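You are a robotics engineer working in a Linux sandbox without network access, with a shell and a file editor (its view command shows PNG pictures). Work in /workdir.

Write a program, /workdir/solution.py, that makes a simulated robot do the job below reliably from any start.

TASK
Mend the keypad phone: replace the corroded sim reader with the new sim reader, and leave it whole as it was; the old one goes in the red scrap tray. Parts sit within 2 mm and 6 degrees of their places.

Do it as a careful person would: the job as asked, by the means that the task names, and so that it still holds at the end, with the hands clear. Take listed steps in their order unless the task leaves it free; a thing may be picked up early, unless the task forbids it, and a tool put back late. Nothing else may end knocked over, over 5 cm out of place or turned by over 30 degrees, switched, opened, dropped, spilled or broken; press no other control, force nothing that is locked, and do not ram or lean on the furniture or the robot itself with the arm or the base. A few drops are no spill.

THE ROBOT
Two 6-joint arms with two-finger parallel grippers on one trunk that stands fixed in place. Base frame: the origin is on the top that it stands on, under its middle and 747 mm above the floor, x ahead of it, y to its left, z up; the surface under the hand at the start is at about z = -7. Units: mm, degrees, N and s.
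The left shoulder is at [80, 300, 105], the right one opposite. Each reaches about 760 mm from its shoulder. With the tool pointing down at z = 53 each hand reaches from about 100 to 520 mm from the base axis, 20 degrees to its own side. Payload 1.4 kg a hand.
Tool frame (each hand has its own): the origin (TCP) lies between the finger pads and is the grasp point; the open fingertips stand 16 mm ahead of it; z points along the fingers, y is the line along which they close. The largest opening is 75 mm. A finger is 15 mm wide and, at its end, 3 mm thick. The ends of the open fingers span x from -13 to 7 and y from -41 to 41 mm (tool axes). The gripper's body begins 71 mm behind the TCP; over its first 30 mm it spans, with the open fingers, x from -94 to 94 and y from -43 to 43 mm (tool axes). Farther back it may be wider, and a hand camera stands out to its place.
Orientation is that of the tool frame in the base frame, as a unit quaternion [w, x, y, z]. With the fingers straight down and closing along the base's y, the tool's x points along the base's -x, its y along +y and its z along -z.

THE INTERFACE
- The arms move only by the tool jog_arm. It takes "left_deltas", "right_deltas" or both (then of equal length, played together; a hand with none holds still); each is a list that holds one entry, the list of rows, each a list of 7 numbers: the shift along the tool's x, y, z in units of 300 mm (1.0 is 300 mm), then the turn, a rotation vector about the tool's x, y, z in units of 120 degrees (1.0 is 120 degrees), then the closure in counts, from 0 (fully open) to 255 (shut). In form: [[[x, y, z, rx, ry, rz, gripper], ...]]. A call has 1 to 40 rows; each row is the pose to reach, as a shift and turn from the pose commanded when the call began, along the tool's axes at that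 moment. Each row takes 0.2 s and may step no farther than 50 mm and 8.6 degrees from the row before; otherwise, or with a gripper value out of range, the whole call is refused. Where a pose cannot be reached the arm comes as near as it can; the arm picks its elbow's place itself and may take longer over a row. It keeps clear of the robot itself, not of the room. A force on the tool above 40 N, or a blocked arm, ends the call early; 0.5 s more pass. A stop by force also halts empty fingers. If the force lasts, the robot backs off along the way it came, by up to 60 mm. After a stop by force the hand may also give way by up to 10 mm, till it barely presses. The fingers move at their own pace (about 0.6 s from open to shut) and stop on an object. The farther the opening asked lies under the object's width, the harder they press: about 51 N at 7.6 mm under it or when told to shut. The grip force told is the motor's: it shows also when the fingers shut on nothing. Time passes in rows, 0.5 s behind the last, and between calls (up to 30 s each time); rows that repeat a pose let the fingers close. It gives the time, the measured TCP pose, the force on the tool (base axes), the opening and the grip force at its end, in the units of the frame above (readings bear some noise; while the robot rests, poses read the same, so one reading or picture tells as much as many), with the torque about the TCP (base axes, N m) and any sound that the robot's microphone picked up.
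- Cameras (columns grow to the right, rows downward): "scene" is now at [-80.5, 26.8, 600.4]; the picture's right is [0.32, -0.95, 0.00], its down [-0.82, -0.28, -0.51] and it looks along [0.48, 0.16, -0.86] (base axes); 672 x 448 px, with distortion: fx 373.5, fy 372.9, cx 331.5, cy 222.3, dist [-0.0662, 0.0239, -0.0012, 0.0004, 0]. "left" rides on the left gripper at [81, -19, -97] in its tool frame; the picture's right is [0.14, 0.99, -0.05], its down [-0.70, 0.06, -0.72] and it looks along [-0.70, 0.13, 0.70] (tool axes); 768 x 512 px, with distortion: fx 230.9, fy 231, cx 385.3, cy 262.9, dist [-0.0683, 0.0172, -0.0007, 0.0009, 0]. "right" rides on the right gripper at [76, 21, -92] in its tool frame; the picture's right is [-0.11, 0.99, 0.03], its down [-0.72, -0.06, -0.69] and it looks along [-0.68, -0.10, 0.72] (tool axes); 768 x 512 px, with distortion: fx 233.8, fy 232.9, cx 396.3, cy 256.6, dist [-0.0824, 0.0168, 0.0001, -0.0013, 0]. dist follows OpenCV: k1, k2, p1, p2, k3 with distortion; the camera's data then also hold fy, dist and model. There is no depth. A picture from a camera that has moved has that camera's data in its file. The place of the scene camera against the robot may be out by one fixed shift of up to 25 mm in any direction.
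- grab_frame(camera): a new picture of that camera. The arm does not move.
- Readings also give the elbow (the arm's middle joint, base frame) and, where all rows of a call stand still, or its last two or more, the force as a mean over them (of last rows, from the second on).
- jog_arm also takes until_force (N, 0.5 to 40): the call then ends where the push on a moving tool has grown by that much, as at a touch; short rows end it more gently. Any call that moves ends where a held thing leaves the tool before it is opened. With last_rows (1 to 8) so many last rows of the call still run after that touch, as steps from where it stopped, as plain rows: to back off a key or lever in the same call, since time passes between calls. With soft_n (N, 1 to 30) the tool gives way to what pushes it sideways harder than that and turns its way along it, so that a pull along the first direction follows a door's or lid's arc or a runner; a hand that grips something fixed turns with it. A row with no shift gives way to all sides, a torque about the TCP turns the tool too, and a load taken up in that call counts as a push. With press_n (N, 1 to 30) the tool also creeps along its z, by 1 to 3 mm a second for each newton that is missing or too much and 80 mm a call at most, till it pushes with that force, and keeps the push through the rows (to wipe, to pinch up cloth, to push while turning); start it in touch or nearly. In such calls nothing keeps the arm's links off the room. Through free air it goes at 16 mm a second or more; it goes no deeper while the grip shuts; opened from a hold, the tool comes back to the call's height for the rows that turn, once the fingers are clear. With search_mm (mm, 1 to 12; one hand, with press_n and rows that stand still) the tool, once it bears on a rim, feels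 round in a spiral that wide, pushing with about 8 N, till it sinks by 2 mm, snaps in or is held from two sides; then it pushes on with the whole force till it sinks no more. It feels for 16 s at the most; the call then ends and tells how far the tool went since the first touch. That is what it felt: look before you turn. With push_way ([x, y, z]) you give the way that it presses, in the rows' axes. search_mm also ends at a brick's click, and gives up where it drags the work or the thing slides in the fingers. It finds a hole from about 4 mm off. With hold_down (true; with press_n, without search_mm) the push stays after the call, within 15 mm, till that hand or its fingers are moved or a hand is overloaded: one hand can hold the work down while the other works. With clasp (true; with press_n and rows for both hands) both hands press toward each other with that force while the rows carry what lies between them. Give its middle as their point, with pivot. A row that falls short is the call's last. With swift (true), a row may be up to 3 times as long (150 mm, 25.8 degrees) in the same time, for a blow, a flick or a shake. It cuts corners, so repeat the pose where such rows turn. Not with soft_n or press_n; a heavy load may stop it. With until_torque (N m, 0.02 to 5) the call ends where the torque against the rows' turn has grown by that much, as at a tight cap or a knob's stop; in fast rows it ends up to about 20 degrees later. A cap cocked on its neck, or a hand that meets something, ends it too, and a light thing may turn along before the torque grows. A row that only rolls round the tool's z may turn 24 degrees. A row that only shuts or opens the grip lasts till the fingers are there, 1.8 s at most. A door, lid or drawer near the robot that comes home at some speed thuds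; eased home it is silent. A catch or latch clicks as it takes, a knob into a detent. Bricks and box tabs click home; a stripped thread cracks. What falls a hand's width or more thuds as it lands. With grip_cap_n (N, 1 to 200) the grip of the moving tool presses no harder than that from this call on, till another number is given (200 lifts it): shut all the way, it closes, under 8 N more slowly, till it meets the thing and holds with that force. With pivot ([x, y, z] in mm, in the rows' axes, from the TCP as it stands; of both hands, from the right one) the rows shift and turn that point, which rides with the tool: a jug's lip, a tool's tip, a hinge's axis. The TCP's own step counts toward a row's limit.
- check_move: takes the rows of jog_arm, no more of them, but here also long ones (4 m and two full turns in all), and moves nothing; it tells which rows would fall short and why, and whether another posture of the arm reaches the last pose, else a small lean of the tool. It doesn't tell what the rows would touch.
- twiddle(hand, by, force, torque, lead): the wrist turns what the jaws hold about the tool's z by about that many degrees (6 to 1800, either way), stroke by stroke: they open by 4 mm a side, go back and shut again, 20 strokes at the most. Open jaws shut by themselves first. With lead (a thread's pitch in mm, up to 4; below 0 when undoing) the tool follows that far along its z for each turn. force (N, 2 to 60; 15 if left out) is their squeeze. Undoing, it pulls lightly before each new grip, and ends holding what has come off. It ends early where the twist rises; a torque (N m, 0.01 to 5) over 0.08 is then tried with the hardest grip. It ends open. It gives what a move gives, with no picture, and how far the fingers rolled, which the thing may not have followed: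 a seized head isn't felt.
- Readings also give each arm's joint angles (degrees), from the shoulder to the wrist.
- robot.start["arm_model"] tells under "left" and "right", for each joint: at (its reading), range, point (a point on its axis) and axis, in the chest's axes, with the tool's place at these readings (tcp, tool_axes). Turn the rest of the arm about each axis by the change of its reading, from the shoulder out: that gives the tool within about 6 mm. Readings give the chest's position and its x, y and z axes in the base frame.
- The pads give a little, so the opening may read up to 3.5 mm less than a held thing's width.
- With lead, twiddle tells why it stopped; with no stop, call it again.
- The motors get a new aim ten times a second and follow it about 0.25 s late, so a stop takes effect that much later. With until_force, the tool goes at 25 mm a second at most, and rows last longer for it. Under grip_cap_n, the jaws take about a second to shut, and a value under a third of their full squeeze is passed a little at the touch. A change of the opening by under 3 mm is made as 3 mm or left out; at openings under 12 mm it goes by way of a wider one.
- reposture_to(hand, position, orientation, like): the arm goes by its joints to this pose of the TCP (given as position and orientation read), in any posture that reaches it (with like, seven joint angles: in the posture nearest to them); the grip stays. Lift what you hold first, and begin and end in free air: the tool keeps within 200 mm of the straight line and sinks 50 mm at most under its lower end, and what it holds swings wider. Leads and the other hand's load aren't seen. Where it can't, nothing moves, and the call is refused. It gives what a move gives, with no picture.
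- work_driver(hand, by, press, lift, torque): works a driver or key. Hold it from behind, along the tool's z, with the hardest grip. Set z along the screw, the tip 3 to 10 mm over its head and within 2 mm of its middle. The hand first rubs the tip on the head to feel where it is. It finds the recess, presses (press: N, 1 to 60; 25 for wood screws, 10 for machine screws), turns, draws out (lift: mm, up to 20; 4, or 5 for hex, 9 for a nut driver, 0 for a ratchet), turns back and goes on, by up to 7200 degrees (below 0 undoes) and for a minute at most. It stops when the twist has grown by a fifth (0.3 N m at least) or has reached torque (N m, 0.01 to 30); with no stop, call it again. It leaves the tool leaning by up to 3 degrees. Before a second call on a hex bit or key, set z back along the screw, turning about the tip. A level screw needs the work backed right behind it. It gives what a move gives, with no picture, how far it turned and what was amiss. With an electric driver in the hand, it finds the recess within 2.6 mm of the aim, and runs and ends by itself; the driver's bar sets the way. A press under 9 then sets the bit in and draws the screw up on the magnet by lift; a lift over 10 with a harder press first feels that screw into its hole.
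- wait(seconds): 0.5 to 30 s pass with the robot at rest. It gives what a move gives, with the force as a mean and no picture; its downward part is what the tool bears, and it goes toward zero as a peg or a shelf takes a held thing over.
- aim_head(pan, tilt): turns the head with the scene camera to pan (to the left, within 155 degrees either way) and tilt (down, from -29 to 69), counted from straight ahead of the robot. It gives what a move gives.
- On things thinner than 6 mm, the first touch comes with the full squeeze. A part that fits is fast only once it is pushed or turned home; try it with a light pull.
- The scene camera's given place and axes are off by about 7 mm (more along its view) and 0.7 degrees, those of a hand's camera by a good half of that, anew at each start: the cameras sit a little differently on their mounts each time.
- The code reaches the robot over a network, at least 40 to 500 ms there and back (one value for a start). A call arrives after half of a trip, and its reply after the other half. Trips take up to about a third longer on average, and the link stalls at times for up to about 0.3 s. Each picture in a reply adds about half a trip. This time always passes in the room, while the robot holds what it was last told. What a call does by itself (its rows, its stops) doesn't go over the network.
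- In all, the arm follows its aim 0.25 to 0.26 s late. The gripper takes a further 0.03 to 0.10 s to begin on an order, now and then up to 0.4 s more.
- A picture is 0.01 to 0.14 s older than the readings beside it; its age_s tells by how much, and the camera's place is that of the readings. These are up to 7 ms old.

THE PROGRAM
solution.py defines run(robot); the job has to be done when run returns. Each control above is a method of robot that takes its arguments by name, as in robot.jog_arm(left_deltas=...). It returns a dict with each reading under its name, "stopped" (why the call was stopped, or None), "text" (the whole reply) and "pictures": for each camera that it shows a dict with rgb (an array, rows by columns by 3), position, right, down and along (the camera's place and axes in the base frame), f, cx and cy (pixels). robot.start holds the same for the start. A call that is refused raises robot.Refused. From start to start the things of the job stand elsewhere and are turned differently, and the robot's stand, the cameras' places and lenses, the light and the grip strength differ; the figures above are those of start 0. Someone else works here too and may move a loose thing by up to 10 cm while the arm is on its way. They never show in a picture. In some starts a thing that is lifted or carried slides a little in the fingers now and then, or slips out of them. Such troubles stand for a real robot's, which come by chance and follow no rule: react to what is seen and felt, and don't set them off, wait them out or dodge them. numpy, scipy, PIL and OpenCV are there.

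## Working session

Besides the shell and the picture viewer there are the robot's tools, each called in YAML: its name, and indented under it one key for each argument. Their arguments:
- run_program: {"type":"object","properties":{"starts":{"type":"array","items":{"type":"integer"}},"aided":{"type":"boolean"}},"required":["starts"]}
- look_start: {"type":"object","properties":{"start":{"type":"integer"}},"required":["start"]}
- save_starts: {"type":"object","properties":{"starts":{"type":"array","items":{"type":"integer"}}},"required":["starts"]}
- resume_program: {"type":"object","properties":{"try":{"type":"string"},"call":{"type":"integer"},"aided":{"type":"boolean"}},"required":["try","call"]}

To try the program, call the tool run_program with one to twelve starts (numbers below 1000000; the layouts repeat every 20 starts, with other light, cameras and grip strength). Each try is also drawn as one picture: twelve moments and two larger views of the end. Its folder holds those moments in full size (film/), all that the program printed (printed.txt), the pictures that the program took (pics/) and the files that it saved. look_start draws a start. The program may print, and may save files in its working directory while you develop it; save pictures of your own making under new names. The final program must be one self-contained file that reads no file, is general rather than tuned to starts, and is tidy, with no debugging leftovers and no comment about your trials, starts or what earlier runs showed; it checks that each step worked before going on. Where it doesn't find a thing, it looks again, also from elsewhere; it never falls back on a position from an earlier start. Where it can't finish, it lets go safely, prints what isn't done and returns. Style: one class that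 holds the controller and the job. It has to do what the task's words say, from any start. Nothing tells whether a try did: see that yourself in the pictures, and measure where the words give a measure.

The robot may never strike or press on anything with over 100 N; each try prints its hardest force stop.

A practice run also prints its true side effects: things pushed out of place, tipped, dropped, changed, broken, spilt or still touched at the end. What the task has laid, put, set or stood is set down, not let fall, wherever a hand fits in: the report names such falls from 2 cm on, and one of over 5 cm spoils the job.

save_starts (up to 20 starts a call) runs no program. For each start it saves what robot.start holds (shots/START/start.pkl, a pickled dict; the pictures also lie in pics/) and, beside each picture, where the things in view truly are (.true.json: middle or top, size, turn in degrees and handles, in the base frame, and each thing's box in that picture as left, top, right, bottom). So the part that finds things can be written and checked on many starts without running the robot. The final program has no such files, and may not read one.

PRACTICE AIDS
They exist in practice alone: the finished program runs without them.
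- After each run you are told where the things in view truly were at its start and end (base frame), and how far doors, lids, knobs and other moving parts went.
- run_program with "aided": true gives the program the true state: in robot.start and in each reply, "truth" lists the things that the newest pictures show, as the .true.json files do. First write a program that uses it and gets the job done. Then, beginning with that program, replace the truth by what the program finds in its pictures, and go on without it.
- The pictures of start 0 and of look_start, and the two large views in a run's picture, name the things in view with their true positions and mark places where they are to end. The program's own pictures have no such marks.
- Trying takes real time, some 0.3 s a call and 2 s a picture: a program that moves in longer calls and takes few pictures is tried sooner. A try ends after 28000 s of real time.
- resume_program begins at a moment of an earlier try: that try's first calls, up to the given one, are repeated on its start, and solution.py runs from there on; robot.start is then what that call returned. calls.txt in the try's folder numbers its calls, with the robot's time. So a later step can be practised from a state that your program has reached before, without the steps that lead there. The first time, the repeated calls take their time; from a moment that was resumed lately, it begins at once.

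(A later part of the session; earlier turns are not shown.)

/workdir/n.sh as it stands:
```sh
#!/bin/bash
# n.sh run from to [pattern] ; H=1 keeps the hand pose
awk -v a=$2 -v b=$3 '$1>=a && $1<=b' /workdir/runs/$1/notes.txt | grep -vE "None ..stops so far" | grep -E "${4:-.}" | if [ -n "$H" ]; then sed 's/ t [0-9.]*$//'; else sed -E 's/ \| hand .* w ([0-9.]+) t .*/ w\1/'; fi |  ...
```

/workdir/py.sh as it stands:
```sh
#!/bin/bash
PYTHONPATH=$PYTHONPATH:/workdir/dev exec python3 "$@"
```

run_program:
  starts: [200,202,204,205,208,210,212,214,216,218]
  aided: true

```text
start 200: the program ran to its end; ended at 1060 s after 603 calls; force stops 0; side effects: none; picture: runs/014_start200/film.png
truly, at the start (base frame, mm): new sim reader middle [251.0, 226.0, 10.0], turned -65.0 degrees; teal back cover middle [303.0, 101.0, 26.0], turned -83.0 degrees; scrap top [335.0, -83.0, -3.0], turned -83.0 degrees; spares rest middle [231.0, 267.0, 0.0], turned -65.0 degrees; red scrap tray middle [335.0, -83.0, 5.0], turned -83.0 degrees; leaflet middle [589.0, 5.0, 136.0], turned -82.0 degrees
truly, at the end (base frame, mm): teal back cover middle [303.0, 101.0, 26.0], turned -83.0 degrees; corroded sim reader middle [329.0, -77.0, -1.0], turned -60.0 degrees; scrap top [335.0, -83.0, -3.0], turned -83.0 degrees; spares rest middle [231.0, 267.0, 0.0], turned -65.0 degrees; red scrap tray middle [335.0, -83.0, 5.0], turned -83.0 degrees; leaflet middle [589.0, 5.0, 136.0], turned -82.0 degrees; power bank lid middle [418.0, -797.0, 10.0], turned -83.0 degrees; purple cell middle [288.0, -837.0, 29.0], turned -82.0 degrees; lid rest middle [418.0, -797.0, 0.0], turned -83.0 degrees; purple cell middle [237.0, -843.0, 29.0], turned -94.0 degrees
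Trying the cover again: test drop.
Trying the old reader again: test drop.
Trying the old reader again: the fingers got no hold of the old reader.
Trying the battery again: the arm fell short of a pose.
The phone is mended.

start 202: the program ran to its end; ended at 775 s after 432 calls; force stops 0; side effects: none; picture: runs/014_start202/film.png
truly, at the start (base frame, mm): new sim reader middle [357.0, 164.0, 14.0], turned -109.0 degrees; teal back cover middle [333.0, 27.0, 31.0], turned -89.0 degrees; scrap top [347.0, -166.0, 2.0], turned -74.0 degrees; spares rest middle [371.0, 206.0, 5.0], turned -109.0 degrees; red scrap tray middle [347.0, -166.0, 10.0], turned -74.0 degrees; leaflet middle [599.0, 82.0, 123.0], turned -100.0 degrees
truly, at the end (base frame, mm): new sim reader middle [342.0, 77.0, 1.0], turned 127.0 degrees; white battery middle [174.0, -21.0, 0.0], turned -89.0 degrees; teal back cover middle [198.0, 127.0, 4.0], turned -89.0 degrees; corroded sim reader middle [349.0, -185.0, 4.0], turned -62.0 degrees; scrap top [347.0, -166.0, 2.0], turned -74.0 degrees; red scrap tray middle [347.0, -166.0, 10.0], turned -74.0 degrees; leaflet middle [599.0, 82.0, 123.0], turned -100.0 degrees; spares rest middle [371.0, 206.0, 5.0], turned -109.0 degrees
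Trying the new reader again: test drop.
Trying the new reader again: the new reader was not found.
Trying the new reader again: the arm fell short of a pose.
Trying the new reader again: the arm fell short of a pose.
Stopped: the new reader was not found. Not done: fit the new reader, put the battery back, put the cover back.

start 204: the program ran to its end; ended at 619 s after 473 calls; force stops 0; side effects: none; picture: runs/014_start204/film.png
truly, at the start (base frame, mm): new sim reader middle [307.0, 210.0, 17.0], turned -87.0 degrees; teal back cover middle [284.0, 14.0, 32.0], turned -120.0 degrees; scrap top [192.0, -140.0, 2.0], turned -120.0 degrees; spares rest middle [305.0, 256.0, 6.0], turned -87.0 degrees; red scrap tray middle [192.0, -140.0, 11.0], turned -120.0 degrees; leaflet middle [534.0, 4.0, 125.0], turned -119.0 degrees
truly, at the end (base frame, mm): new sim reader middle [307.0, 210.0, 17.0], turned -87.0 degrees; white battery middle [187.0, 153.0, 1.0], turned -120.0 degrees; teal back cover middle [100.0, 79.0, 4.0], turned -120.0 degrees; corroded sim reader middle [221.0, -75.0, 0.0], turned -101.0 degrees; scrap top [192.0, -140.0, 2.0], turned -120.0 degrees; red scrap tray middle [192.0, -140.0, 11.0], turned -120.0 degrees; leaflet middle [534.0, 4.0, 125.0], turned -119.0 degrees; spares rest middle [305.0, 256.0, 6.0], turned -87.0 degrees
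Trying the old reader again: test drop.
Trying the old reader again: the old reader can't be made out.
Trying the old reader again: the old reader can't be made out.
Trying the old reader again: the old reader can't be made out.
Stopped: the old reader can't be made out. Not done: scrap the old reader, fit the new reader, put the battery back, put the cover back.

start 205: the program ran to its end; ended at 929 s after 607 calls; force stops 0; side effects: none; picture: runs/014_start205/film.png
truly, at the start (base frame, mm): new sim reader middle [265.0, 133.0, 10.0], turned -45.0 degrees; teal back cover middle [319.0, -7.0, 25.0], turned -79.0 degrees; scrap top [364.0, -193.0, -3.0], turned -84.0 degrees; red scrap tray middle [364.0, -193.0, 6.0], turned -84.0 degrees; spares rest middle [235.0, 163.0, 1.0], turned -45.0 degrees; leaflet middle [512.0, 89.0, 116.0], turned -68.0 degrees
truly, at the end (base frame, mm): 
Trying the battery again: test drop.
Trying the new reader again: test drop.
Trying the new reader again: the arm fell short of a pose.
Trying the new reader again: the new reader was not found.
Trying the new reader again: the new reader was not found.
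Stopped: the new reader was not found. Not done: fit the new reader, put the battery back, put the cover back.

start 208: the program ran to its end; ended at 146 s after 109 calls; force stops 0; side effects: none; picture: runs/014_start208/film.png
truly, at the start (base frame, mm): new sim reader middle [236.0, 86.0, 17.0], turned -55.0 degrees; teal back cover middle [302.0, -21.0, 32.0], turned -81.0 degrees; scrap top [278.0, -128.0, 3.0], turned -179.0 degrees; red scrap tray middle [278.0, -128.0, 11.0], turned -179.0 degrees; leaflet middle [508.0, 50.0, 125.0], turned -92.0 degrees; spares rest middle [209.0, 126.0, 7.0], turned -55.0 degrees
truly, at the end (base frame, mm): new sim reader middle [236.0, 86.0, 17.0], turned -55.0 degrees; white battery middle [288.0, -23.0, 34.0], turned -81.0 degrees; teal back cover middle [122.0, -76.0, 5.0], turned -81.0 degrees; scrap top [278.0, -128.0, 3.0], turned -179.0 degrees; red scrap tray middle [278.0, -128.0, 11.0], turned -179.0 degrees; spares rest middle [209.0, 126.0, 7.0], turned -55.0 degrees; leaflet middle [508.0, 50.0, 125.0], turned -92.0 degrees
Trying the cover again: test drop.
Trying the cover again: there is no room to lay the cover down.
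Trying the cover again: there is no room to lay the cover down.
Trying the cover again: there is no room to lay the cover down.
Stopped: there is no room to lay the cover down. Not done: take the cover off, take the battery out, scrap the old reader, fit the new reader, put the battery back, put the cover back.

start 210: the program ran to its end; ended at 513 s after 344 calls; force stops 0; side effects: none; picture: runs/014_start210/film.png
truly, at the start (base frame, mm): new sim reader middle [180.0, 87.0, 13.0], turned -111.0 degrees; teal back cover middle [314.0, -25.0, 29.0], turned -78.0 degrees; scrap top [355.0, -200.0, -1.0], turned -77.0 degrees; red scrap tray middle [355.0, -200.0, 8.0], turned -77.0 degrees; leaflet middle [521.0, -43.0, 129.0], turned -83.0 degrees; spares rest middle [197.0, 132.0, 3.0], turned -111.0 degrees
truly, at the end (base frame, mm): teal back cover middle [314.0, -25.0, 29.0], turned -77.0 degrees; corroded sim reader middle [352.0, -188.0, 1.0], turned -60.0 degrees; scrap top [355.0, -200.0, -1.0], turned -77.0 degrees; leaflet middle [521.0, -43.0, 129.0], turned -83.0 degrees; red scrap tray middle [355.0, -200.0, 8.0], turned -77.0 degrees; spares rest middle [197.0, 132.0, 3.0], turned -111.0 degrees
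Trying the old reader again: test drop.
Trying the battery again: test drop.
The phone is mended.

start 212: the program ran to its end; ended at 555 s after 335 calls; force stops 0; side effects: none; picture: runs/014_start212/film.png
truly, at the start (base frame, mm): new sim reader middle [263.0, 142.0, 9.0], turned -92.0 degrees; teal back cover middle [307.0, -3.0, 25.0], turned -76.0 degrees; scrap top [365.0, -181.0, -6.0], turned -63.0 degrees; red scrap tray middle [365.0, -181.0, 2.0], turned -63.0 degrees; spares rest middle [265.0, 184.0, -1.0], turned -92.0 degrees; leaflet middle [575.0, 50.0, 114.0], turned -80.0 degrees
truly, at the end (base frame, mm): 
Trying the old reader again: test drop.
Trying the old reader again: the arm fell short of a pose.
Trying the old reader again: the arm fell short of a pose.
Trying the old reader again: the arm fell short of a pose.
Stopped: the arm fell short of a pose. Not done: scrap the old reader, fit the new reader, put the battery back, put the cover back.

start 214: the program ran to its end; ended at 1237 s after 778 calls; force stops 0; side effects: none; picture: runs/014_start214/film.png
truly, at the start (base frame, mm): new sim reader middle [253.0, 172.0, 9.0], turned -81.0 degrees; teal back cover middle [340.0, -12.0, 24.0], turned -99.0 degrees; scrap top [319.0, -193.0, -5.0], turned -92.0 degrees; red scrap tray middle [319.0, -193.0, 4.0], turned -92.0 degrees; spares rest middle [246.0, 216.0, -1.0], turned -81.0 degrees; leaflet middle [576.0, 11.0, 120.0], turned -113.0 degrees
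truly, at the end (base frame, mm): white battery middle [326.0, -10.0, 26.0], turned -99.0 degrees; teal back cover middle [294.0, 41.0, 2.0], turned -95.0 degrees; corroded sim reader middle [320.0, -180.0, -3.0], turned -60.0 degrees; scrap top [319.0, -193.0, -5.0], turned -92.0 degrees; spares rest middle [246.0, 216.0, -1.0], turned -81.0 degrees; red scrap tray middle [319.0, -193.0, 4.0], turned -92.0 degrees; leaflet middle [576.0, 11.0, 120.0], turned -113.0 degrees
Trying the new reader again: test drop.
Trying the battery again: test drop.
Trying the cover again: stopped in row 6 (left hand): the held thing left the tool; the commanded pose is now the measured one.
Trying the cover again: stopped in row 12 (left hand): the held thing left the tool; the commanded pose is now the measured one.
Trying the cover again: the fingers got no hold of the cover.
Trying the cover again: the fingers got no hold of the cover.
Stopped: the fingers got no hold of the cover. Not done: put the cover back.

start 216: the program ran to its end; ended at 572 s after 357 calls; force stops 0; side effects: none; picture: runs/014_start216/film.png
truly, at the start (base frame, mm): teal back cover middle [304.0, 191.0, 30.0], turned -89.0 degrees; scrap top [319.0, -5.0, 2.0], turned -92.0 degrees; spares rest middle [211.0, 413.0, 6.0], turned -107.0 degrees; leaflet middle [556.0, 89.0, 140.0], turned -94.0 degrees; red scrap tray middle [319.0, -5.0, 11.0], turned -92.0 degrees; power bank lid middle [317.0, -714.0, 17.0], turned -89.0 degrees; lid rest middle [317.0, -714.0, 6.0], turned -89.0 degrees
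truly, at the end (base frame, mm): teal back cover middle [304.0, 191.0, 30.0], turned -89.0 degrees; corroded sim reader middle [310.0, 5.0, 4.0], turned -90.0 degrees; scrap top [319.0, -5.0, 2.0], turned -92.0 degrees; red scrap tray middle [319.0, -5.0, 11.0], turned -92.0 degrees; leaflet middle [556.0, 89.0, 140.0], turned -94.0 degrees; spares rest middle [211.0, 413.0, 6.0], turned -107.0 degrees; power bank lid middle [317.0, -714.0, 17.0], turned -89.0 degrees; lid rest middle [317.0, -714.0, 6.0], turned -89.0 degrees; purple cell middle [183.0, -742.0, 34.0], turned -72.0 degrees; cell stand middle [158.0, -811.0, 7.0], turned -90.0 degrees
Trying the new reader again: test drop.
Trying the cover again: test drop.
The phone is mended.

start 218: the program ran to its end; ended at 518 s after 361 calls; force stops 0; side effects: none; picture: runs/014_start218/film.png
truly, at the start (base frame, mm): new sim reader middle [186.0, 151.0, 9.0], turned -85.0 degrees; teal back cover middle [276.0, 27.0, 25.0], turned -101.0 degrees; scrap top [249.0, -152.0, -4.0], turned -103.0 degrees; leaflet middle [511.0, -116.0, 133.0], turned -96.0 degrees; red scrap tray middle [249.0, -152.0, 5.0], turned -103.0 degrees; spares rest middle [183.0, 193.0, 0.0], turned -85.0 degrees
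truly, at the end (base frame, mm): teal back cover middle [276.0, 27.0, 25.0], turned -101.0 degrees; corroded sim reader middle [246.0, -142.0, -2.0], turned -61.0 degrees; scrap top [249.0, -152.0, -4.0], turned -103.0 degrees; red scrap tray middle [249.0, -152.0, 5.0], turned -103.0 degrees; spares rest middle [183.0, 193.0, 0.0], turned -85.0 degrees; leaflet middle [511.0, -116.0, 133.0], turned -96.0 degrees
Trying the battery again: test drop.
Trying the cover again: test drop.
The phone is mended.
```

```bash
cd /workdir; cat dev/pics.py; a=$(grep -h "fitted battery" runs/014_start214/notes.txt | tail -1| cut -d' ' -f1); H=1 ./n.sh 014_start214 $a 999 "recognise| see |TROUBLE| grip |entry|sunk|pressed|fitted|hold|held|top| ! " | cut -c1-215 | head -70
```

```text
"""pics.py run i,j,k [half-size mm] : crops round the fingertips with the expected edges"""
from off import *
ims=[];lab=[];a=sys.argv[1:];size=float(a.pop()) if len(a)%2 else 45
for run,idx in zip(a[::2],a[1::2]):
    idx=range(*map(int,idx.split('-'))) if '-' in idx else [int(x) for x in idx.split(',')]
    for j in shots(run,idx):
        v=j.snap();pts=[]
        if os.environ.get('E'):
            if j.held:j.places[j.held]=j.hand@j.in_hand
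            pts=[edge_pixels(v,j.edges(v,n,p),p)[0] for n,p in [('phone',np.eye(4)),*j.places.items()]]
        h=v.focal[0]*size/135
        ims.append(draw(v,pts,crop=around(v,j.hand[:3,3]-(0,0,5),h),k=190/h,gain=1.3) if size else draw(v,pts,k=.62,gain=1.2));lab.append(f'{run[9:]}:{j.i} {j.tag}')
mont(ims,min(len(ims),5 if size else 4),'/workdir/v/a.png',labels=lab)
356 fitted battery True 0.84 [0.21 -0.16 0.74 -0.04 -0.14 -0.15] | hand [-13.40 0.40 45.55 0.33 0.44 -0.17] F [-2.9, 3.5, -1.8] w 4.20
360 see cover 0.90 0.90 0.99 [-179.69 52.26 11.56 0.46 0.13 0.24] [1.14 0.62 -2.15 -0.07 0.34 0.12] | hand [-177.15 49.99 28.64 -0.56 -0.55 0.23] F [-1.2, 0.8, 0.5] w 64.70
368 top cover 0.69 [0.16 -0.93 0.69 -0.51 -0.11 -0.04] | hand [-179.52 51.33 12.24 -0.05 0.02 0.20] F [-2.4, 3.4, 6.4] w 4.70
373 grip cover 48.45 7 | hand [-179.86 51.60 6.03 -0.10 0.03 0.20] F [0.3, -0.8, -0.7] w 48.10
374 hold [-0.30 0.54 6.22 0.10 -0.03 0.04] | hand [-179.86 51.60 6.03 -0.10 0.03 0.20] F [0.3, -0.8, -0.7] w 48.10
374 held 0.94 [-0.51 -0.03 5.53 0.25 0.06 0.04] free [-0.47 -0.03 5.45 0.37 0.02 0.05] | hand [-179.86 51.60 6.03 -0.10 0.03 0.20] F [0.3, -0.8, -0.7] w 48.10
375 ! shift/shift/pick/rise/glide stopped in row 6 (left hand): the held thing left the tool; the commanded pose is now the measured one ['stopped in row 6 (left hand): the held thing left the tool; the commanded po
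375 TROUBLE cover stopped in row 6 (left hand): the held thing left the tool; the commanded pose is now the measured one | hand [-181.91 53.31 51.97 0.23 0.28 0.11] F [1.0, 0.1, -0.5] w 6.20
385 recognise cover [0.88 0.88 0.88 0.34 0.28 0.28 0.00 0.00 0.00] [-176.49 50.18 11.79 0.17 0.34 -1.74] | hand [-196.61 54.02 62.60 0.26 -0.01 -0.13] F [-0.3, 0.9, -0.4] w 74.90
389 see cover 0.91 0.91 1.00 [-178.00 48.28 11.67 0.32 0.20 -2.06] [-1.51 -1.90 -0.12 0.15 -0.15 -0.32] | hand [-177.67 49.56 24.27 0.10 0.11 -1.84] F [-0.8, 1.5, -0.4] w 64.00
395 top cover 0.66 [-0.93 -0.12 0.66 -0.12 -0.06 -0.35] | hand [-178.93 48.18 12.34 0.19 0.13 -2.41] F [-1.9, 3.1, 4.2] w 4.40
401 grip cover 48.45 7 | hand [-178.54 47.53 6.26 -0.42 -0.39 -2.23] F [-0.6, 1.3, -0.3] w 48.10
402 hold [0.08 0.63 6.08 0.41 0.39 0.18] | hand [-178.54 47.53 6.26 -0.42 -0.39 -2.23] F [-0.6, 1.3, -0.3] w 48.10
402 held 0.95 [1.78 -0.05 4.99 0.53 0.50 0.26] free [1.86 -0.05 4.83 0.81 0.42 0.28] | hand [-178.54 47.53 6.26 -0.42 -0.39 -2.23] F [-0.6, 1.3, -0.3] w 48.10
404 held 0.93 [1.45 -0.16 5.72 0.32 0.57 0.28] free [1.49 -0.16 5.64 0.44 0.55 0.28] | hand [-178.55 48.39 53.36 -0.33 -0.31 -2.42] F [-0.2, -0.1, -1.6] w 48.10
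406 ! shift/shift/fit/lower_into_seat/travel/travel/glide stopped in row 12 (left hand): the held thing left the tool; the commanded pose is now the measured one ['stopped in row 12 (left hand): the held thing left 
406 TROUBLE cover stopped in row 12 (left hand): the held thing left the tool; the commanded pose is now the measured one | hand [-16.05 4.57 53.49 -0.81 -1.17 -0.82] F [-1.1, 0.5, -0.2] w 12.00
416 recognise cover [0.39 0.35 0.34 0.20 0.00 0.00 0.00 0.00 0.00] [-51.43 47.47 32.49 0.61 22.96 -176.59] | hand [-31.96 2.02 61.29 0.06 -0.02 -0.19] F [5.3, -4.3, 2.1] w 74.90
420 recognise cover [0.36 0.33 0.30 0.00 0.00 0.00 0.00 0.00 0.00] [-53.24 50.42 27.32 7.34 1.90 2.46] | hand [-54.21 -0.35 62.37 -0.13 -0.23 0.01] F [-1.1, 1.9, -1.3] w 74.90
424 recognise cover [0.36 0.23 0.19 0.15 0.00 0.00 0.00 0.00 0.00] [-54.72 41.56 52.59 6.71 24.93 -176.87] | hand [-15.19 1.53 62.85 0.03 -10.91 -0.27] F [4.0, -4.2, 1.8] w 74.90
428 recognise cover [0.45 0.36 0.23 0.00 0.00 0.00 0.00 0.00 0.00] [-54.77 52.10 26.92 8.80 0.84 2.35] | hand [-137.80 -0.99 59.76 -0.19 -0.23 0.00] F [0.2, -0.3, 0.2] w 74.90
432 recognise cover [0.30 0.20 0.13 0.00 0.00 0.00 0.00 0.00 0.00] [-67.21 43.14 37.41 -3.68 -2.09 1.13] | hand [16.79 1.94 60.12 0.25 -23.58 -0.22] F [1.5, -1.7, 0.5] w 74.90
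436 recognise cover [0.53 0.38 0.36 0.33 0.28 0.17 0.09 0.00 0.00] [-47.33 53.46 22.22 1.52 -35.20 -174.37] | hand [-52.75 148.81 62.70 0.07 -0.49 0.03] F [-0.4, -0.3, -0.1] w 74.90
440 recognise cover [0.48 0.39 0.36 0.32 0.28 0.21 0.15 0.00 0.00] [-42.38 49.55 7.27 -1.50 -0.03 -177.91] | hand [-61.30 54.44 60.46 -0.06 0.20 0.03] F [0.7, -1.3, 0.3] w 74.90
444 recognise cover [0.00 0.00 0.00 0.00 0.00 0.00 0.00 0.00 0.00] [-63.99 4.13 47.78 0.02 -1.42 178.82] | hand [-89.85 -114.34 60.69 -3.39 -11.11 -35.14] F [0.9, -2.2, 1.0] w 74.90
448 recognise cover [0.82 0.64 0.64 0.17 0.08 0.00 0.00 0.00 0.00] [-50.51 52.75 22.46 -27.02 -1.11 1.92] | hand [21.34 147.86 64.10 -0.50 -3.05 -0.50] F [-1.0, 1.7, -1.1] w 74.90
452 see cover 0.79 0.79 0.99 [-48.48 53.75 22.54 -32.75 -0.17 2.40] [2.03 1.00 0.09 -5.75 0.91 0.20] | hand [-47.90 60.95 34.33 -26.52 -1.50 1.96] F [-0.9, -0.5, -0.3] w 64.00
459 top cover -0.67 [-0.76 -0.79 -0.67 -0.33 0.28 0.23] | hand [-49.19 52.69 22.42 -33.09 0.16 2.54] F [-3.7, 2.9, 4.7] w 3.90
485 grip cover 48.45 7 | hand [-46.59 56.29 13.67 -31.53 -0.48 3.12] F [0.7, 1.9, -0.9] w 29.60
517 grip cover 48.45 8.00 | hand [-46.34 56.64 13.27 -31.01 -0.30 2.57] F [-1.1, 3.4, -1.6] w 28.30
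549 grip cover 48.45 9.00 | hand [-47.64 58.00 12.61 -30.31 0.53 2.52] F [-1.6, 1.2, -1.5] w 25.20
551 TROUBLE cover the fingers got no hold of the cover | hand [-47.96 53.65 27.16 -32.04 0.87 2.58] F [1.6, -0.1, -0.3] w 59.00
556 see cover 0.34 0.34 0.99 [-50.41 48.76 18.57 -32.03 -6.07 3.06] [-2.45 -4.77 -3.30 0.80 -5.39 2.27] | hand [-46.46 59.80 34.48 -32.50 -0.39 2.37] F [1.6, -1.1, 1.1] w 64.20
560 recognise cover [0.75 0.57 0.34 0.34 0.31 0.29 0.16 0.00 0.00] [-52.32 49.25 15.28 -9.65 -1.88 3.93] | hand [-61.91 52.01 63.21 -0.73 -0.10 -0.21] F [-0.6, 0.0, 0.2] w 74.90
564 see cover 0.84 0.84 0.99 [-53.25 46.56 15.35 -10.22 -1.63 3.48] [-0.93 -2.69 0.07 -0.57 0.19 -0.47] | hand [-52.87 50.36 31.50 -9.21 -2.08 3.46] F [1.4, -0.2, 2.8] w 64.00
570 top cover 1.67 [0.05 0.65 1.67 0.19 0.20 -0.54] | hand [-53.29 47.50 16.88 -10.03 -1.47 2.93] F [-5.4, 4.9, 3.7] w 3.40
601 grip cover 48.45 7 | hand [-55.17 56.26 15.65 -8.56 -1.39 4.18] F [-2.2, 2.4, -0.1] w 39.00
633 grip cover 48.45 8.00 | hand [-57.41 55.40 17.19 -8.66 -1.13 3.44] F [-3.3, 2.6, -1.5] w 38.70
665 grip cover 48.45 9.00 | hand [-57.35 52.98 17.11 -8.84 -0.46 3.70] F [2.6, -1.2, 0.7] w 29.40
667 TROUBLE cover the fingers got no hold of the cover | hand [-58.89 56.04 20.83 -7.97 -0.19 3.68] F [-0.1, 0.8, -1.4] w 59.50
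672 see cover 0.79 0.79 0.99 [-52.24 49.02 15.43 -10.24 -1.45 3.98] [2.21 2.48 -1.59 -0.03 0.22 0.47] | hand [-54.87 50.53 31.06 -9.73 -1.47 3.67] F [-0.1, 1.3, 1.9] w 64.50
679 top cover 0.72 [-0.41 0.03 0.72 0.20 0.46 0.06] | hand [-52.68 49.15 16.12 -10.06 -0.98 4.00] F [-5.0, 3.6, 5.1] w 5.20
710 grip cover 48.45 7 | hand [-51.04 54.30 15.81 -9.05 -1.51 4.35] F [0.3, 0.2, -0.4] w 28.90
742 grip cover 48.45 8.00 | hand [-52.40 54.61 15.78 -9.17 -1.55 4.32] F [-2.0, 1.6, -0.3] w 29.40
774 grip cover 48.45 9.00 | hand [-52.87 54.39 15.86 -9.04 -0.78 4.00] F [-1.3, 0.6, -1.1] w 29.10
776 TROUBLE cover the fingers got no hold of the cover | hand [-55.08 57.16 20.38 -8.23 -0.29 4.08] F [-2.0, 0.8, -0.9] w 59.00
```

```bash
cd /workdir && ./py.sh dev/pics.py 014_start214 416,440,448,452,484,556,560,564,600,672 80; ./n.sh 014_start214 0 356 "TROUBLE|DROP|fitted|pressed|sunk| grip |recognise" | cut -c1-150
```

```text
39 grip cover 48.17 7 w48.10
73 grip battery 32.57 4 w32.00
109 grip old reader 18.98 2.60 w18.50
130 recognise new reader [1.00 1.00 1.00 0.44 0.30 0.27 0.26 0.00 0.00] [-110.23 168.57 20.24 -2.59 0.45 17.82] w74.90
148 grip new reader 18.98 2.45 w18.50
153 DROP new reader 0.29 [-83.70 123.13 47.37 0.46 0.54 13.27] w18.50
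155 TROUBLE new reader test drop w0.00
165 recognise new reader [1.00 1.00 0.54 0.44 0.42 0.35 0.32 0.23 0.00] [-83.75 122.84 1.66 -0.97 -1.02 13.15] w74.90
189 grip new reader 18.98 2.45 w18.20
208 sunk new reader [-0.36 0.27 0.33 0.49 0.58 0.32] w18.20
211 pressed new reader False [-0.40 0.25 0.29 0.54 0.82 0.31] w18.20
225 fitted new reader False 0.93 [-0.66 0.16 0.61 0.08 0.23 0.17] w3.60
245 grip battery 32.57 4 w32.00
250 DROP battery 1.00 [-10.82 -1.67 47.99 -1.19 -1.43 -0.47] w32.00
252 TROUBLE battery test drop w8.80
262 recognise battery [0.87 0.80 0.58 0.52 0.45 0.43 0.40 0.38 0.00] [-10.46 -4.17 37.88 0.45 -0.52 -1.39] w74.90
289 grip battery 32.57 4 w32.00
321 sunk battery [1.82 -0.34 2.56 -0.24 -0.40 -0.17] w32.00
331 sunk battery [-0.44 0.30 1.83 0.18 0.81 -0.98] w32.00
339 pressed battery False [-0.18 0.24 0.92 0.46 1.84 -0.84] w32.00
356 fitted battery True 0.84 [0.21 -0.16 0.74 -0.04 -0.14 -0.15] w4.20
```

View /workdir/v/a.png

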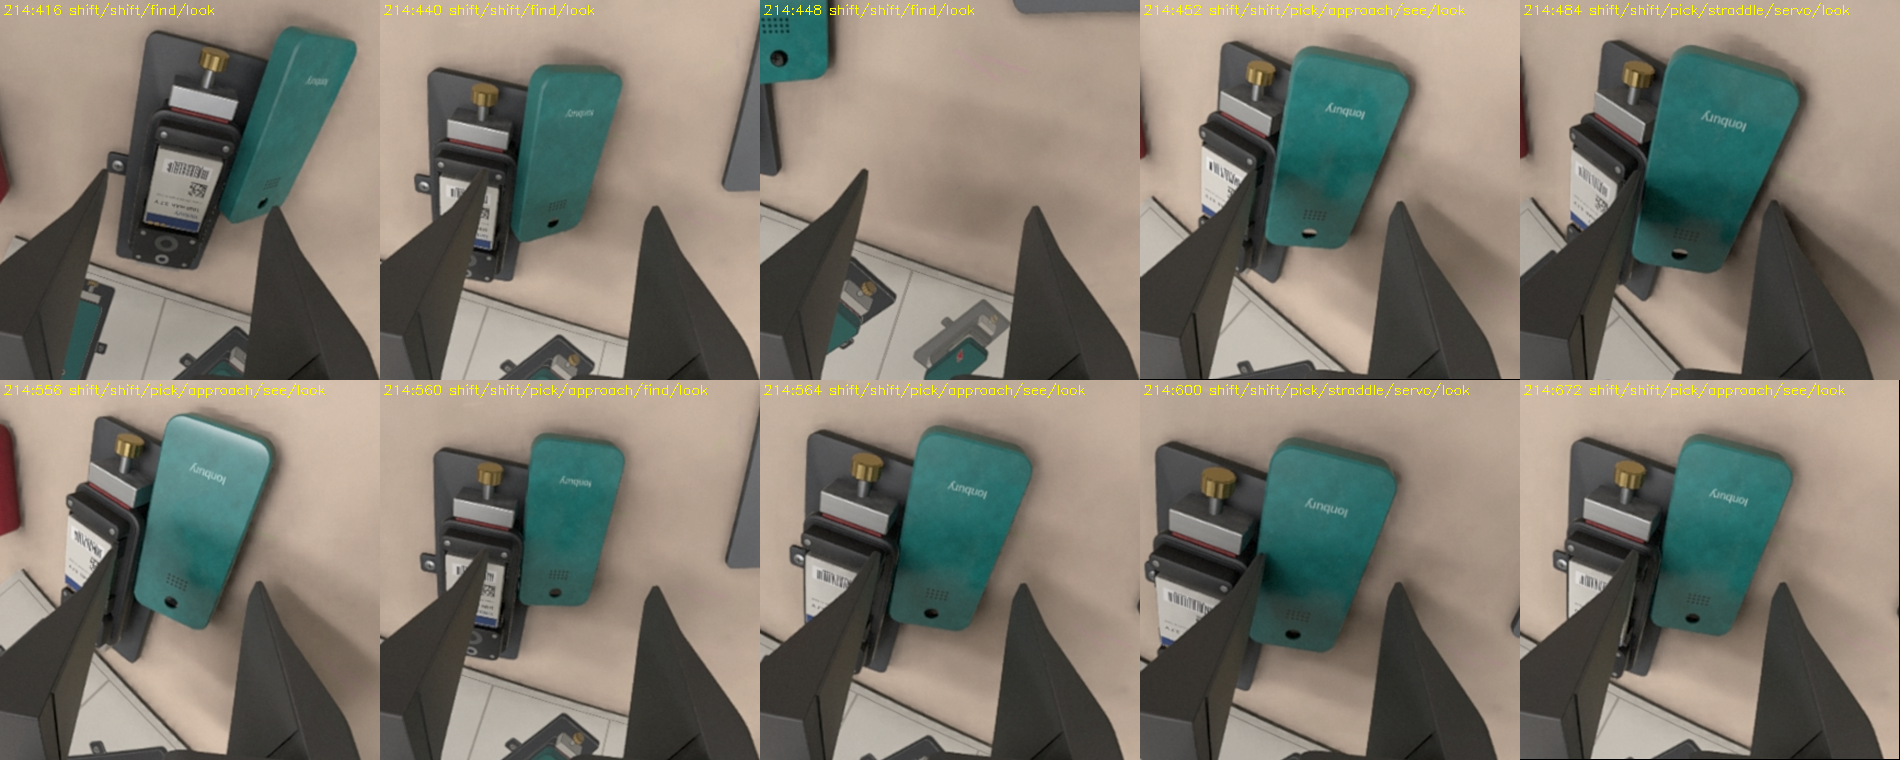

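```bash
cd /workdir && for s in 202 204 205 208 212 200; do echo "=== $s"; a=$(grep -h "DROP" runs/014_start$s/notes.txt | tail -1| cut -d' ' -f1); ./n.sh 014_start$s $a 999 "DROP|recognise| see |TROUBLE| grip |top| ! " | grep -v "route None" | sed -E 's/(recognise [a-z ]+\[[0-9.]+) [^]]*\]/\1]/' | cut -c1-190 | head -12; done
```

```text
=== 202
151 DROP new reader 0.88 [-8.51 16.81 47.41 -0.28 -0.94 -2.16] w18.60
153 TROUBLE new reader test drop w0.00
163 recognise new reader [0.54] [5.47 48.67 10.96 -1.80 8.62 37.66] w74.80
167 recognise new reader [0.44] [-45.58 -9.50 -2.88 -3.92 -0.22 -91.89] w74.80
171 recognise new reader [0.39] [-59.84 -6.44 33.71 -1.20 1.66 -0.05] w74.80
175 recognise new reader [0.37] [-72.83 -7.71 38.30 0.88 0.87 -89.68] w74.80
179 recognise new reader [0.43] [-51.59 -1.79 8.33 -9.21 1.03 -93.39] w74.80
183 recognise new reader [0.46] [-50.07 -9.72 0.50 -0.54 -0.26 -89.94] w74.80
187 recognise new reader [0.46] [-59.20 17.89 33.95 -1.72 2.11 -0.27] w74.80
191 recognise new reader [0.51] [-36.14 -183.20 13.63 -15.98 -8.97 -93.69] w74.80
195 recognise new reader [0.30] [4.99 -26.16 6.37 -0.52 -1.50 -90.94] w74.80
199 recognise new reader [0.41] [-43.78 -6.13 5.98 -4.44 9.21 -6.19] w74.80
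=== 204
116 DROP old reader 0.64 [-10.75 -108.10 46.14 -0.00 0.13 18.95] w18.40
118 TROUBLE old reader test drop w0.00
128 recognise old reader [0.81] [-17.19 -108.49 12.98 0.68 -1.09 19.71] w74.50
132 recognise old reader [0.79] [-18.40 -108.67 14.57 -3.16 3.98 19.12] w74.50
136 recognise old reader [0.79] [-15.44 -109.26 9.01 -15.29 -4.40 -86.43] w74.50
140 recognise old reader [0.81] [-17.40 -109.01 12.83 0.20 -1.32 18.63] w74.50
144 recognise old reader [0.64] [-13.97 -108.04 7.58 -3.14 5.48 -69.34] w74.50
148 recognise old reader [0.89] [-11.25 -106.44 4.60 -0.84 1.60 18.28] w74.50
152 see old reader 0.63 0.63 0.71 [-11.25 -108.97 6.98 -0.47 2.90 19.14] [-0.00 -2.53 2.37 0.17 1.35 0.84] w35.40
156 recognise old reader [0.81] [-16.30 -107.90 13.05 -2.77 4.59 19.38] w74.50
160 recognise old reader [0.76] [-18.43 -108.33 16.01 1.90 2.23 19.73] w74.50
164 recognise old reader [0.79] [-8.40 -106.13 0.40 -5.88 -9.18 15.39] w74.50
=== 205
208 DROP new reader 0.27 [-19.97 109.92 45.55 -0.34 -0.03 24.89] w17.50
210 TROUBLE new reader test drop w0.00
220 recognise new reader [0.46] [-20.38 90.51 9.21 0.15 -0.35 4.26] w75.00
224 recognise new reader [0.47] [-43.48 -6.37 3.76 -5.62 1.64 -92.20] w75.00
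228 recognise new reader [0.49] [-16.85 92.16 5.86 1.38 0.52 4.71] w75.00
232 recognise new reader [0.45] [-51.88 -7.83 14.10 -10.29 6.58 -90.99] w75.00
236 recognise new reader [0.35] [-93.65 41.76 33.44 1.63 -0.43 -89.14] w75.00
240 recognise new reader [0.46] [-21.53 84.42 12.13 -0.87 1.02 3.96] w75.00
244 recognise new reader [0.40] [-63.97 -5.78 28.43 1.12 12.87 2.22] w75.00
248 recognise new reader [0.47] [-16.10 91.11 6.22 -1.17 -2.70 3.47] w75.00
252 recognise new reader [0.44] [-46.65 15.70 -1.02 -0.25 0.08 -89.90] w75.00
256 recognise new reader [0.38] [30.38 277.56 11.35 -1.53 2.31 -3.81] w75.00
=== 208
51 DROP cover 0.93 [-186.11 -37.66 87.41 -0.27 -0.12 -0.19] w48.20
53 TROUBLE cover test drop w26.30
62 recognise cover [0.90] [-186.76 -37.33 12.83 -0.18 0.17 0.13] w74.90
66 see cover 0.73 0.73 0.98 [-187.71 -36.20 11.28 0.08 1.13 -0.11] [-0.95 1.13 -1.55 0.26 0.96 -0.25] w64.90
74 top cover 1.20 [-0.34 0.29 1.20 -0.24 -1.31 0.03] w4.10
79 grip cover 48.55 7 w48.20
83 TROUBLE cover there is no room to lay the cover down w48.20
85 TROUBLE cover there is no room to lay the cover down w48.20
87 TROUBLE cover there is no room to lay the cover down w48.20
89 TROUBLE cover there is no room to lay the cover down w48.20
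=== 212
102 DROP old reader 0.47 [-2.03 -80.10 47.16 -8.27 -1.58 7.27] w18.70
104 TROUBLE old reader test drop w0.00
114 recognise old reader [0.66] [1.46 5.30 24.19 -1.30 -3.80 -1.93] w74.50
118 recognise old reader [0.00] [-65.78 4.20 30.27 0.71 0.83 1.06] w74.50
122 recognise old reader [0.75] [-17.73 -1.12 36.11 -0.29 -2.95 -90.94] w74.50
126 recognise old reader [0.00] [-58.60 8.02 19.23 -0.29 0.15 -0.01] w74.50
130 recognise old reader [0.00] [-59.59 -7.24 22.57 -0.82 -0.59 -0.49] w74.50
134 recognise old reader [0.00] [-58.19 11.85 7.07 0.06 -0.23 -90.07] w74.50
138 recognise old reader [0.70] [13.90 1.18 20.73 -1.93 5.99 -3.08] w74.50
142 recognise old reader [0.00] [-63.09 3.33 43.10 0.67 -0.55 -0.21] w74.50
146 recognise old reader [0.71] [-191.80 0.15 8.72 -2.92 4.21 -1.60] w74.50
150 recognise old reader [0.79] [-196.95 -0.56 13.62 -3.88 4.09 -2.71] w74.50
=== 200
140 DROP old reader 0.31 [-5.23 -57.14 47.48 -0.36 -0.34 7.19] w18.10
142 TROUBLE old reader test drop w0.00
152 recognise old reader [0.93] [-3.78 -56.55 -0.36 2.39 -1.07 6.06] w74.70
156 see old reader 0.97 0.97 0.58 [-3.65 -56.29 0.02 1.46 -1.56 5.75] [0.13 0.26 0.38 -0.90 -0.53 -0.33] w34.80
161 top old reader 2.62 [-0.11 -0.13 2.62 -1.58 1.58 -0.34] w3.70
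192 grip old reader 18.55 2.60 w0.00
224 grip old reader 18.55 3.60 w0.00
256 grip old reader 18.55 4.60 w0.00
258 TROUBLE old reader the fingers got no hold of the old reader w30.00
263 see old reader 0.93 0.93 0.58 [-3.89 -57.72 0.57 0.95 -1.77 5.74] [1.46 -0.98 -2.07 -0.50 -0.24 -0.02] w35.10
272 top old reader 1.91 [0.19 -0.10 1.91 -0.65 2.17 -0.22] w4.10
303 ! shift/shift/pick/set_opening stopped in row 4 (left hand): the held thing left the tool; the commanded pose is now the measured one ['stopped in row 4 (left hand): the held thing left 
```

```bash
cd /workdir && ./py.sh dev/pics.py 014_start202 163,167 014_start204 128,152 014_start205 220,228 014_start212 114,118 014_start200 156,191 75; for s in 202 205 212 200; do grep -h "fell short\|out of reach" runs/014_start$s/notes.txt | grep -v route | cut -c1-330|head -4; done; H=1 ./n.sh 014_start200 272 360 "grip|TROUBLE|hold|see"
```

```text
290 ! shift/shift/find/view_from_above/travel/travel/glide None ["left hand out of reach, approached as far as the arm can: row 12 (row 12: the arm would meet the robot's body; short by 6.0 mm and 0.0 degrees)"]
290 TROUBLE new reader the arm fell short of a pose | hand [-134.41 299.91 63.62 -0.19 -0.43 -0.19] F [3.5, -1.9, 1.4] w 74.80 t 501.30
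293 ! shift/shift/find/view_from_above/travel/travel/feel_slack None ["left hand out of reach, approached as far as the arm can: row 1 (row 1: the arm would meet the robot's body; short by 5.0 mm and 1.0 degrees)"]
295 ! shift/shift/find/view_from_above/travel/travel/feel_slack None ["left hand out of reach, approached as far as the arm can: row 1 (row 1: the arm would meet the robot's body; short by 7.0 mm and 1.0 degrees)"]
307 ! shift/shift/find/view_from_above/travel/travel/glide None ["left hand out of reach, approached as far as the arm can: row 21 (row 21: the arm would meet the robot's body; short by 4.0 mm and 0.0 degrees)"]
307 TROUBLE new reader the arm fell short of a pose | hand [-259.06 -115.14 70.81 -4.38 -11.11 -34.98] F [-0.1, 11.2, -3.4] w 75.00 t 447.90
309 ! shift/shift/find/view_from_above/travel/travel/feel_slack None ['left hand out of reach, approached as far as the arm can: row 1 (row 1: the arm would meet the other arm; short by 6.0 mm and 1.0 degrees)']
311 ! shift/shift/find/view_from_above/travel/travel/feel_slack None ['left hand out of reach, approached as far as the arm can: row 1 (row 1: the arm would meet the other arm; short by 4.0 mm and 1.0 degrees)']
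165 ! shift/shift/find/view_from_above/travel/travel/glide None ["left hand out of reach, approached as far as the arm can: row 19 (row 19: the arm would meet the robot's body; short by 7.0 mm and 2.0 degrees)"]
165 TROUBLE old reader the arm fell short of a pose | hand [-223.06 -93.10 67.64 -5.49 -11.41 -55.28] F [-1.1, 9.1, -2.2] w 74.50 t 263.30
167 ! shift/shift/find/view_from_above/travel/travel/feel_slack None ["left hand out of reach, approached as far as the arm can: row 1 (row 1: the arm would meet the robot's body; short by 6.0 mm and 1.0 degrees)"]
169 ! shift/shift/find/view_from_above/travel/travel/feel_slack None ["left hand out of reach, approached as far as the arm can: row 1 (row 1: the arm would meet the robot's body; short by 10.0 mm and 1.0 degrees)"]
470 ! shift/shift/pick/approach/travel/travel/glide None ["left hand out of reach, approached as far as the arm can: row 7 (row 7: the arm would meet the robot's body; short by 16.0 mm and 0.0 degrees)"]
470 TROUBLE battery the arm fell short of a pose | hand [-220.46 -47.88 67.46 0.02 -0.04 -1.98] F [0.2, 5.3, -1.9] w 48.10 t 836.40
473 ! shift/shift/pick/approach/travel/travel/feel_slack None ["left hand out of reach, approached as far as the arm can: row 1 (row 1: the arm would meet the robot's body; short by 6.0 mm and 1.0 degrees)"]
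475 ! shift/shift/pick/approach/travel/travel/feel_slack None ["left hand out of reach, approached as far as the arm can: row 1 (row 1: the arm would meet the robot's body; short by 8.0 mm and 1.0 degrees)"]
303 grip old reader 18.55 2.60 | hand [-2.86 -60.70 3.70 -0.67 -0.34 5.65] F [-0.4, -0.2, -0.7] w 0.00
335 grip old reader 18.55 3.60 | hand [-5.20 -57.99 3.17 -0.27 0.04 5.65] F [-0.4, 1.5, -0.2] w 7.40
```

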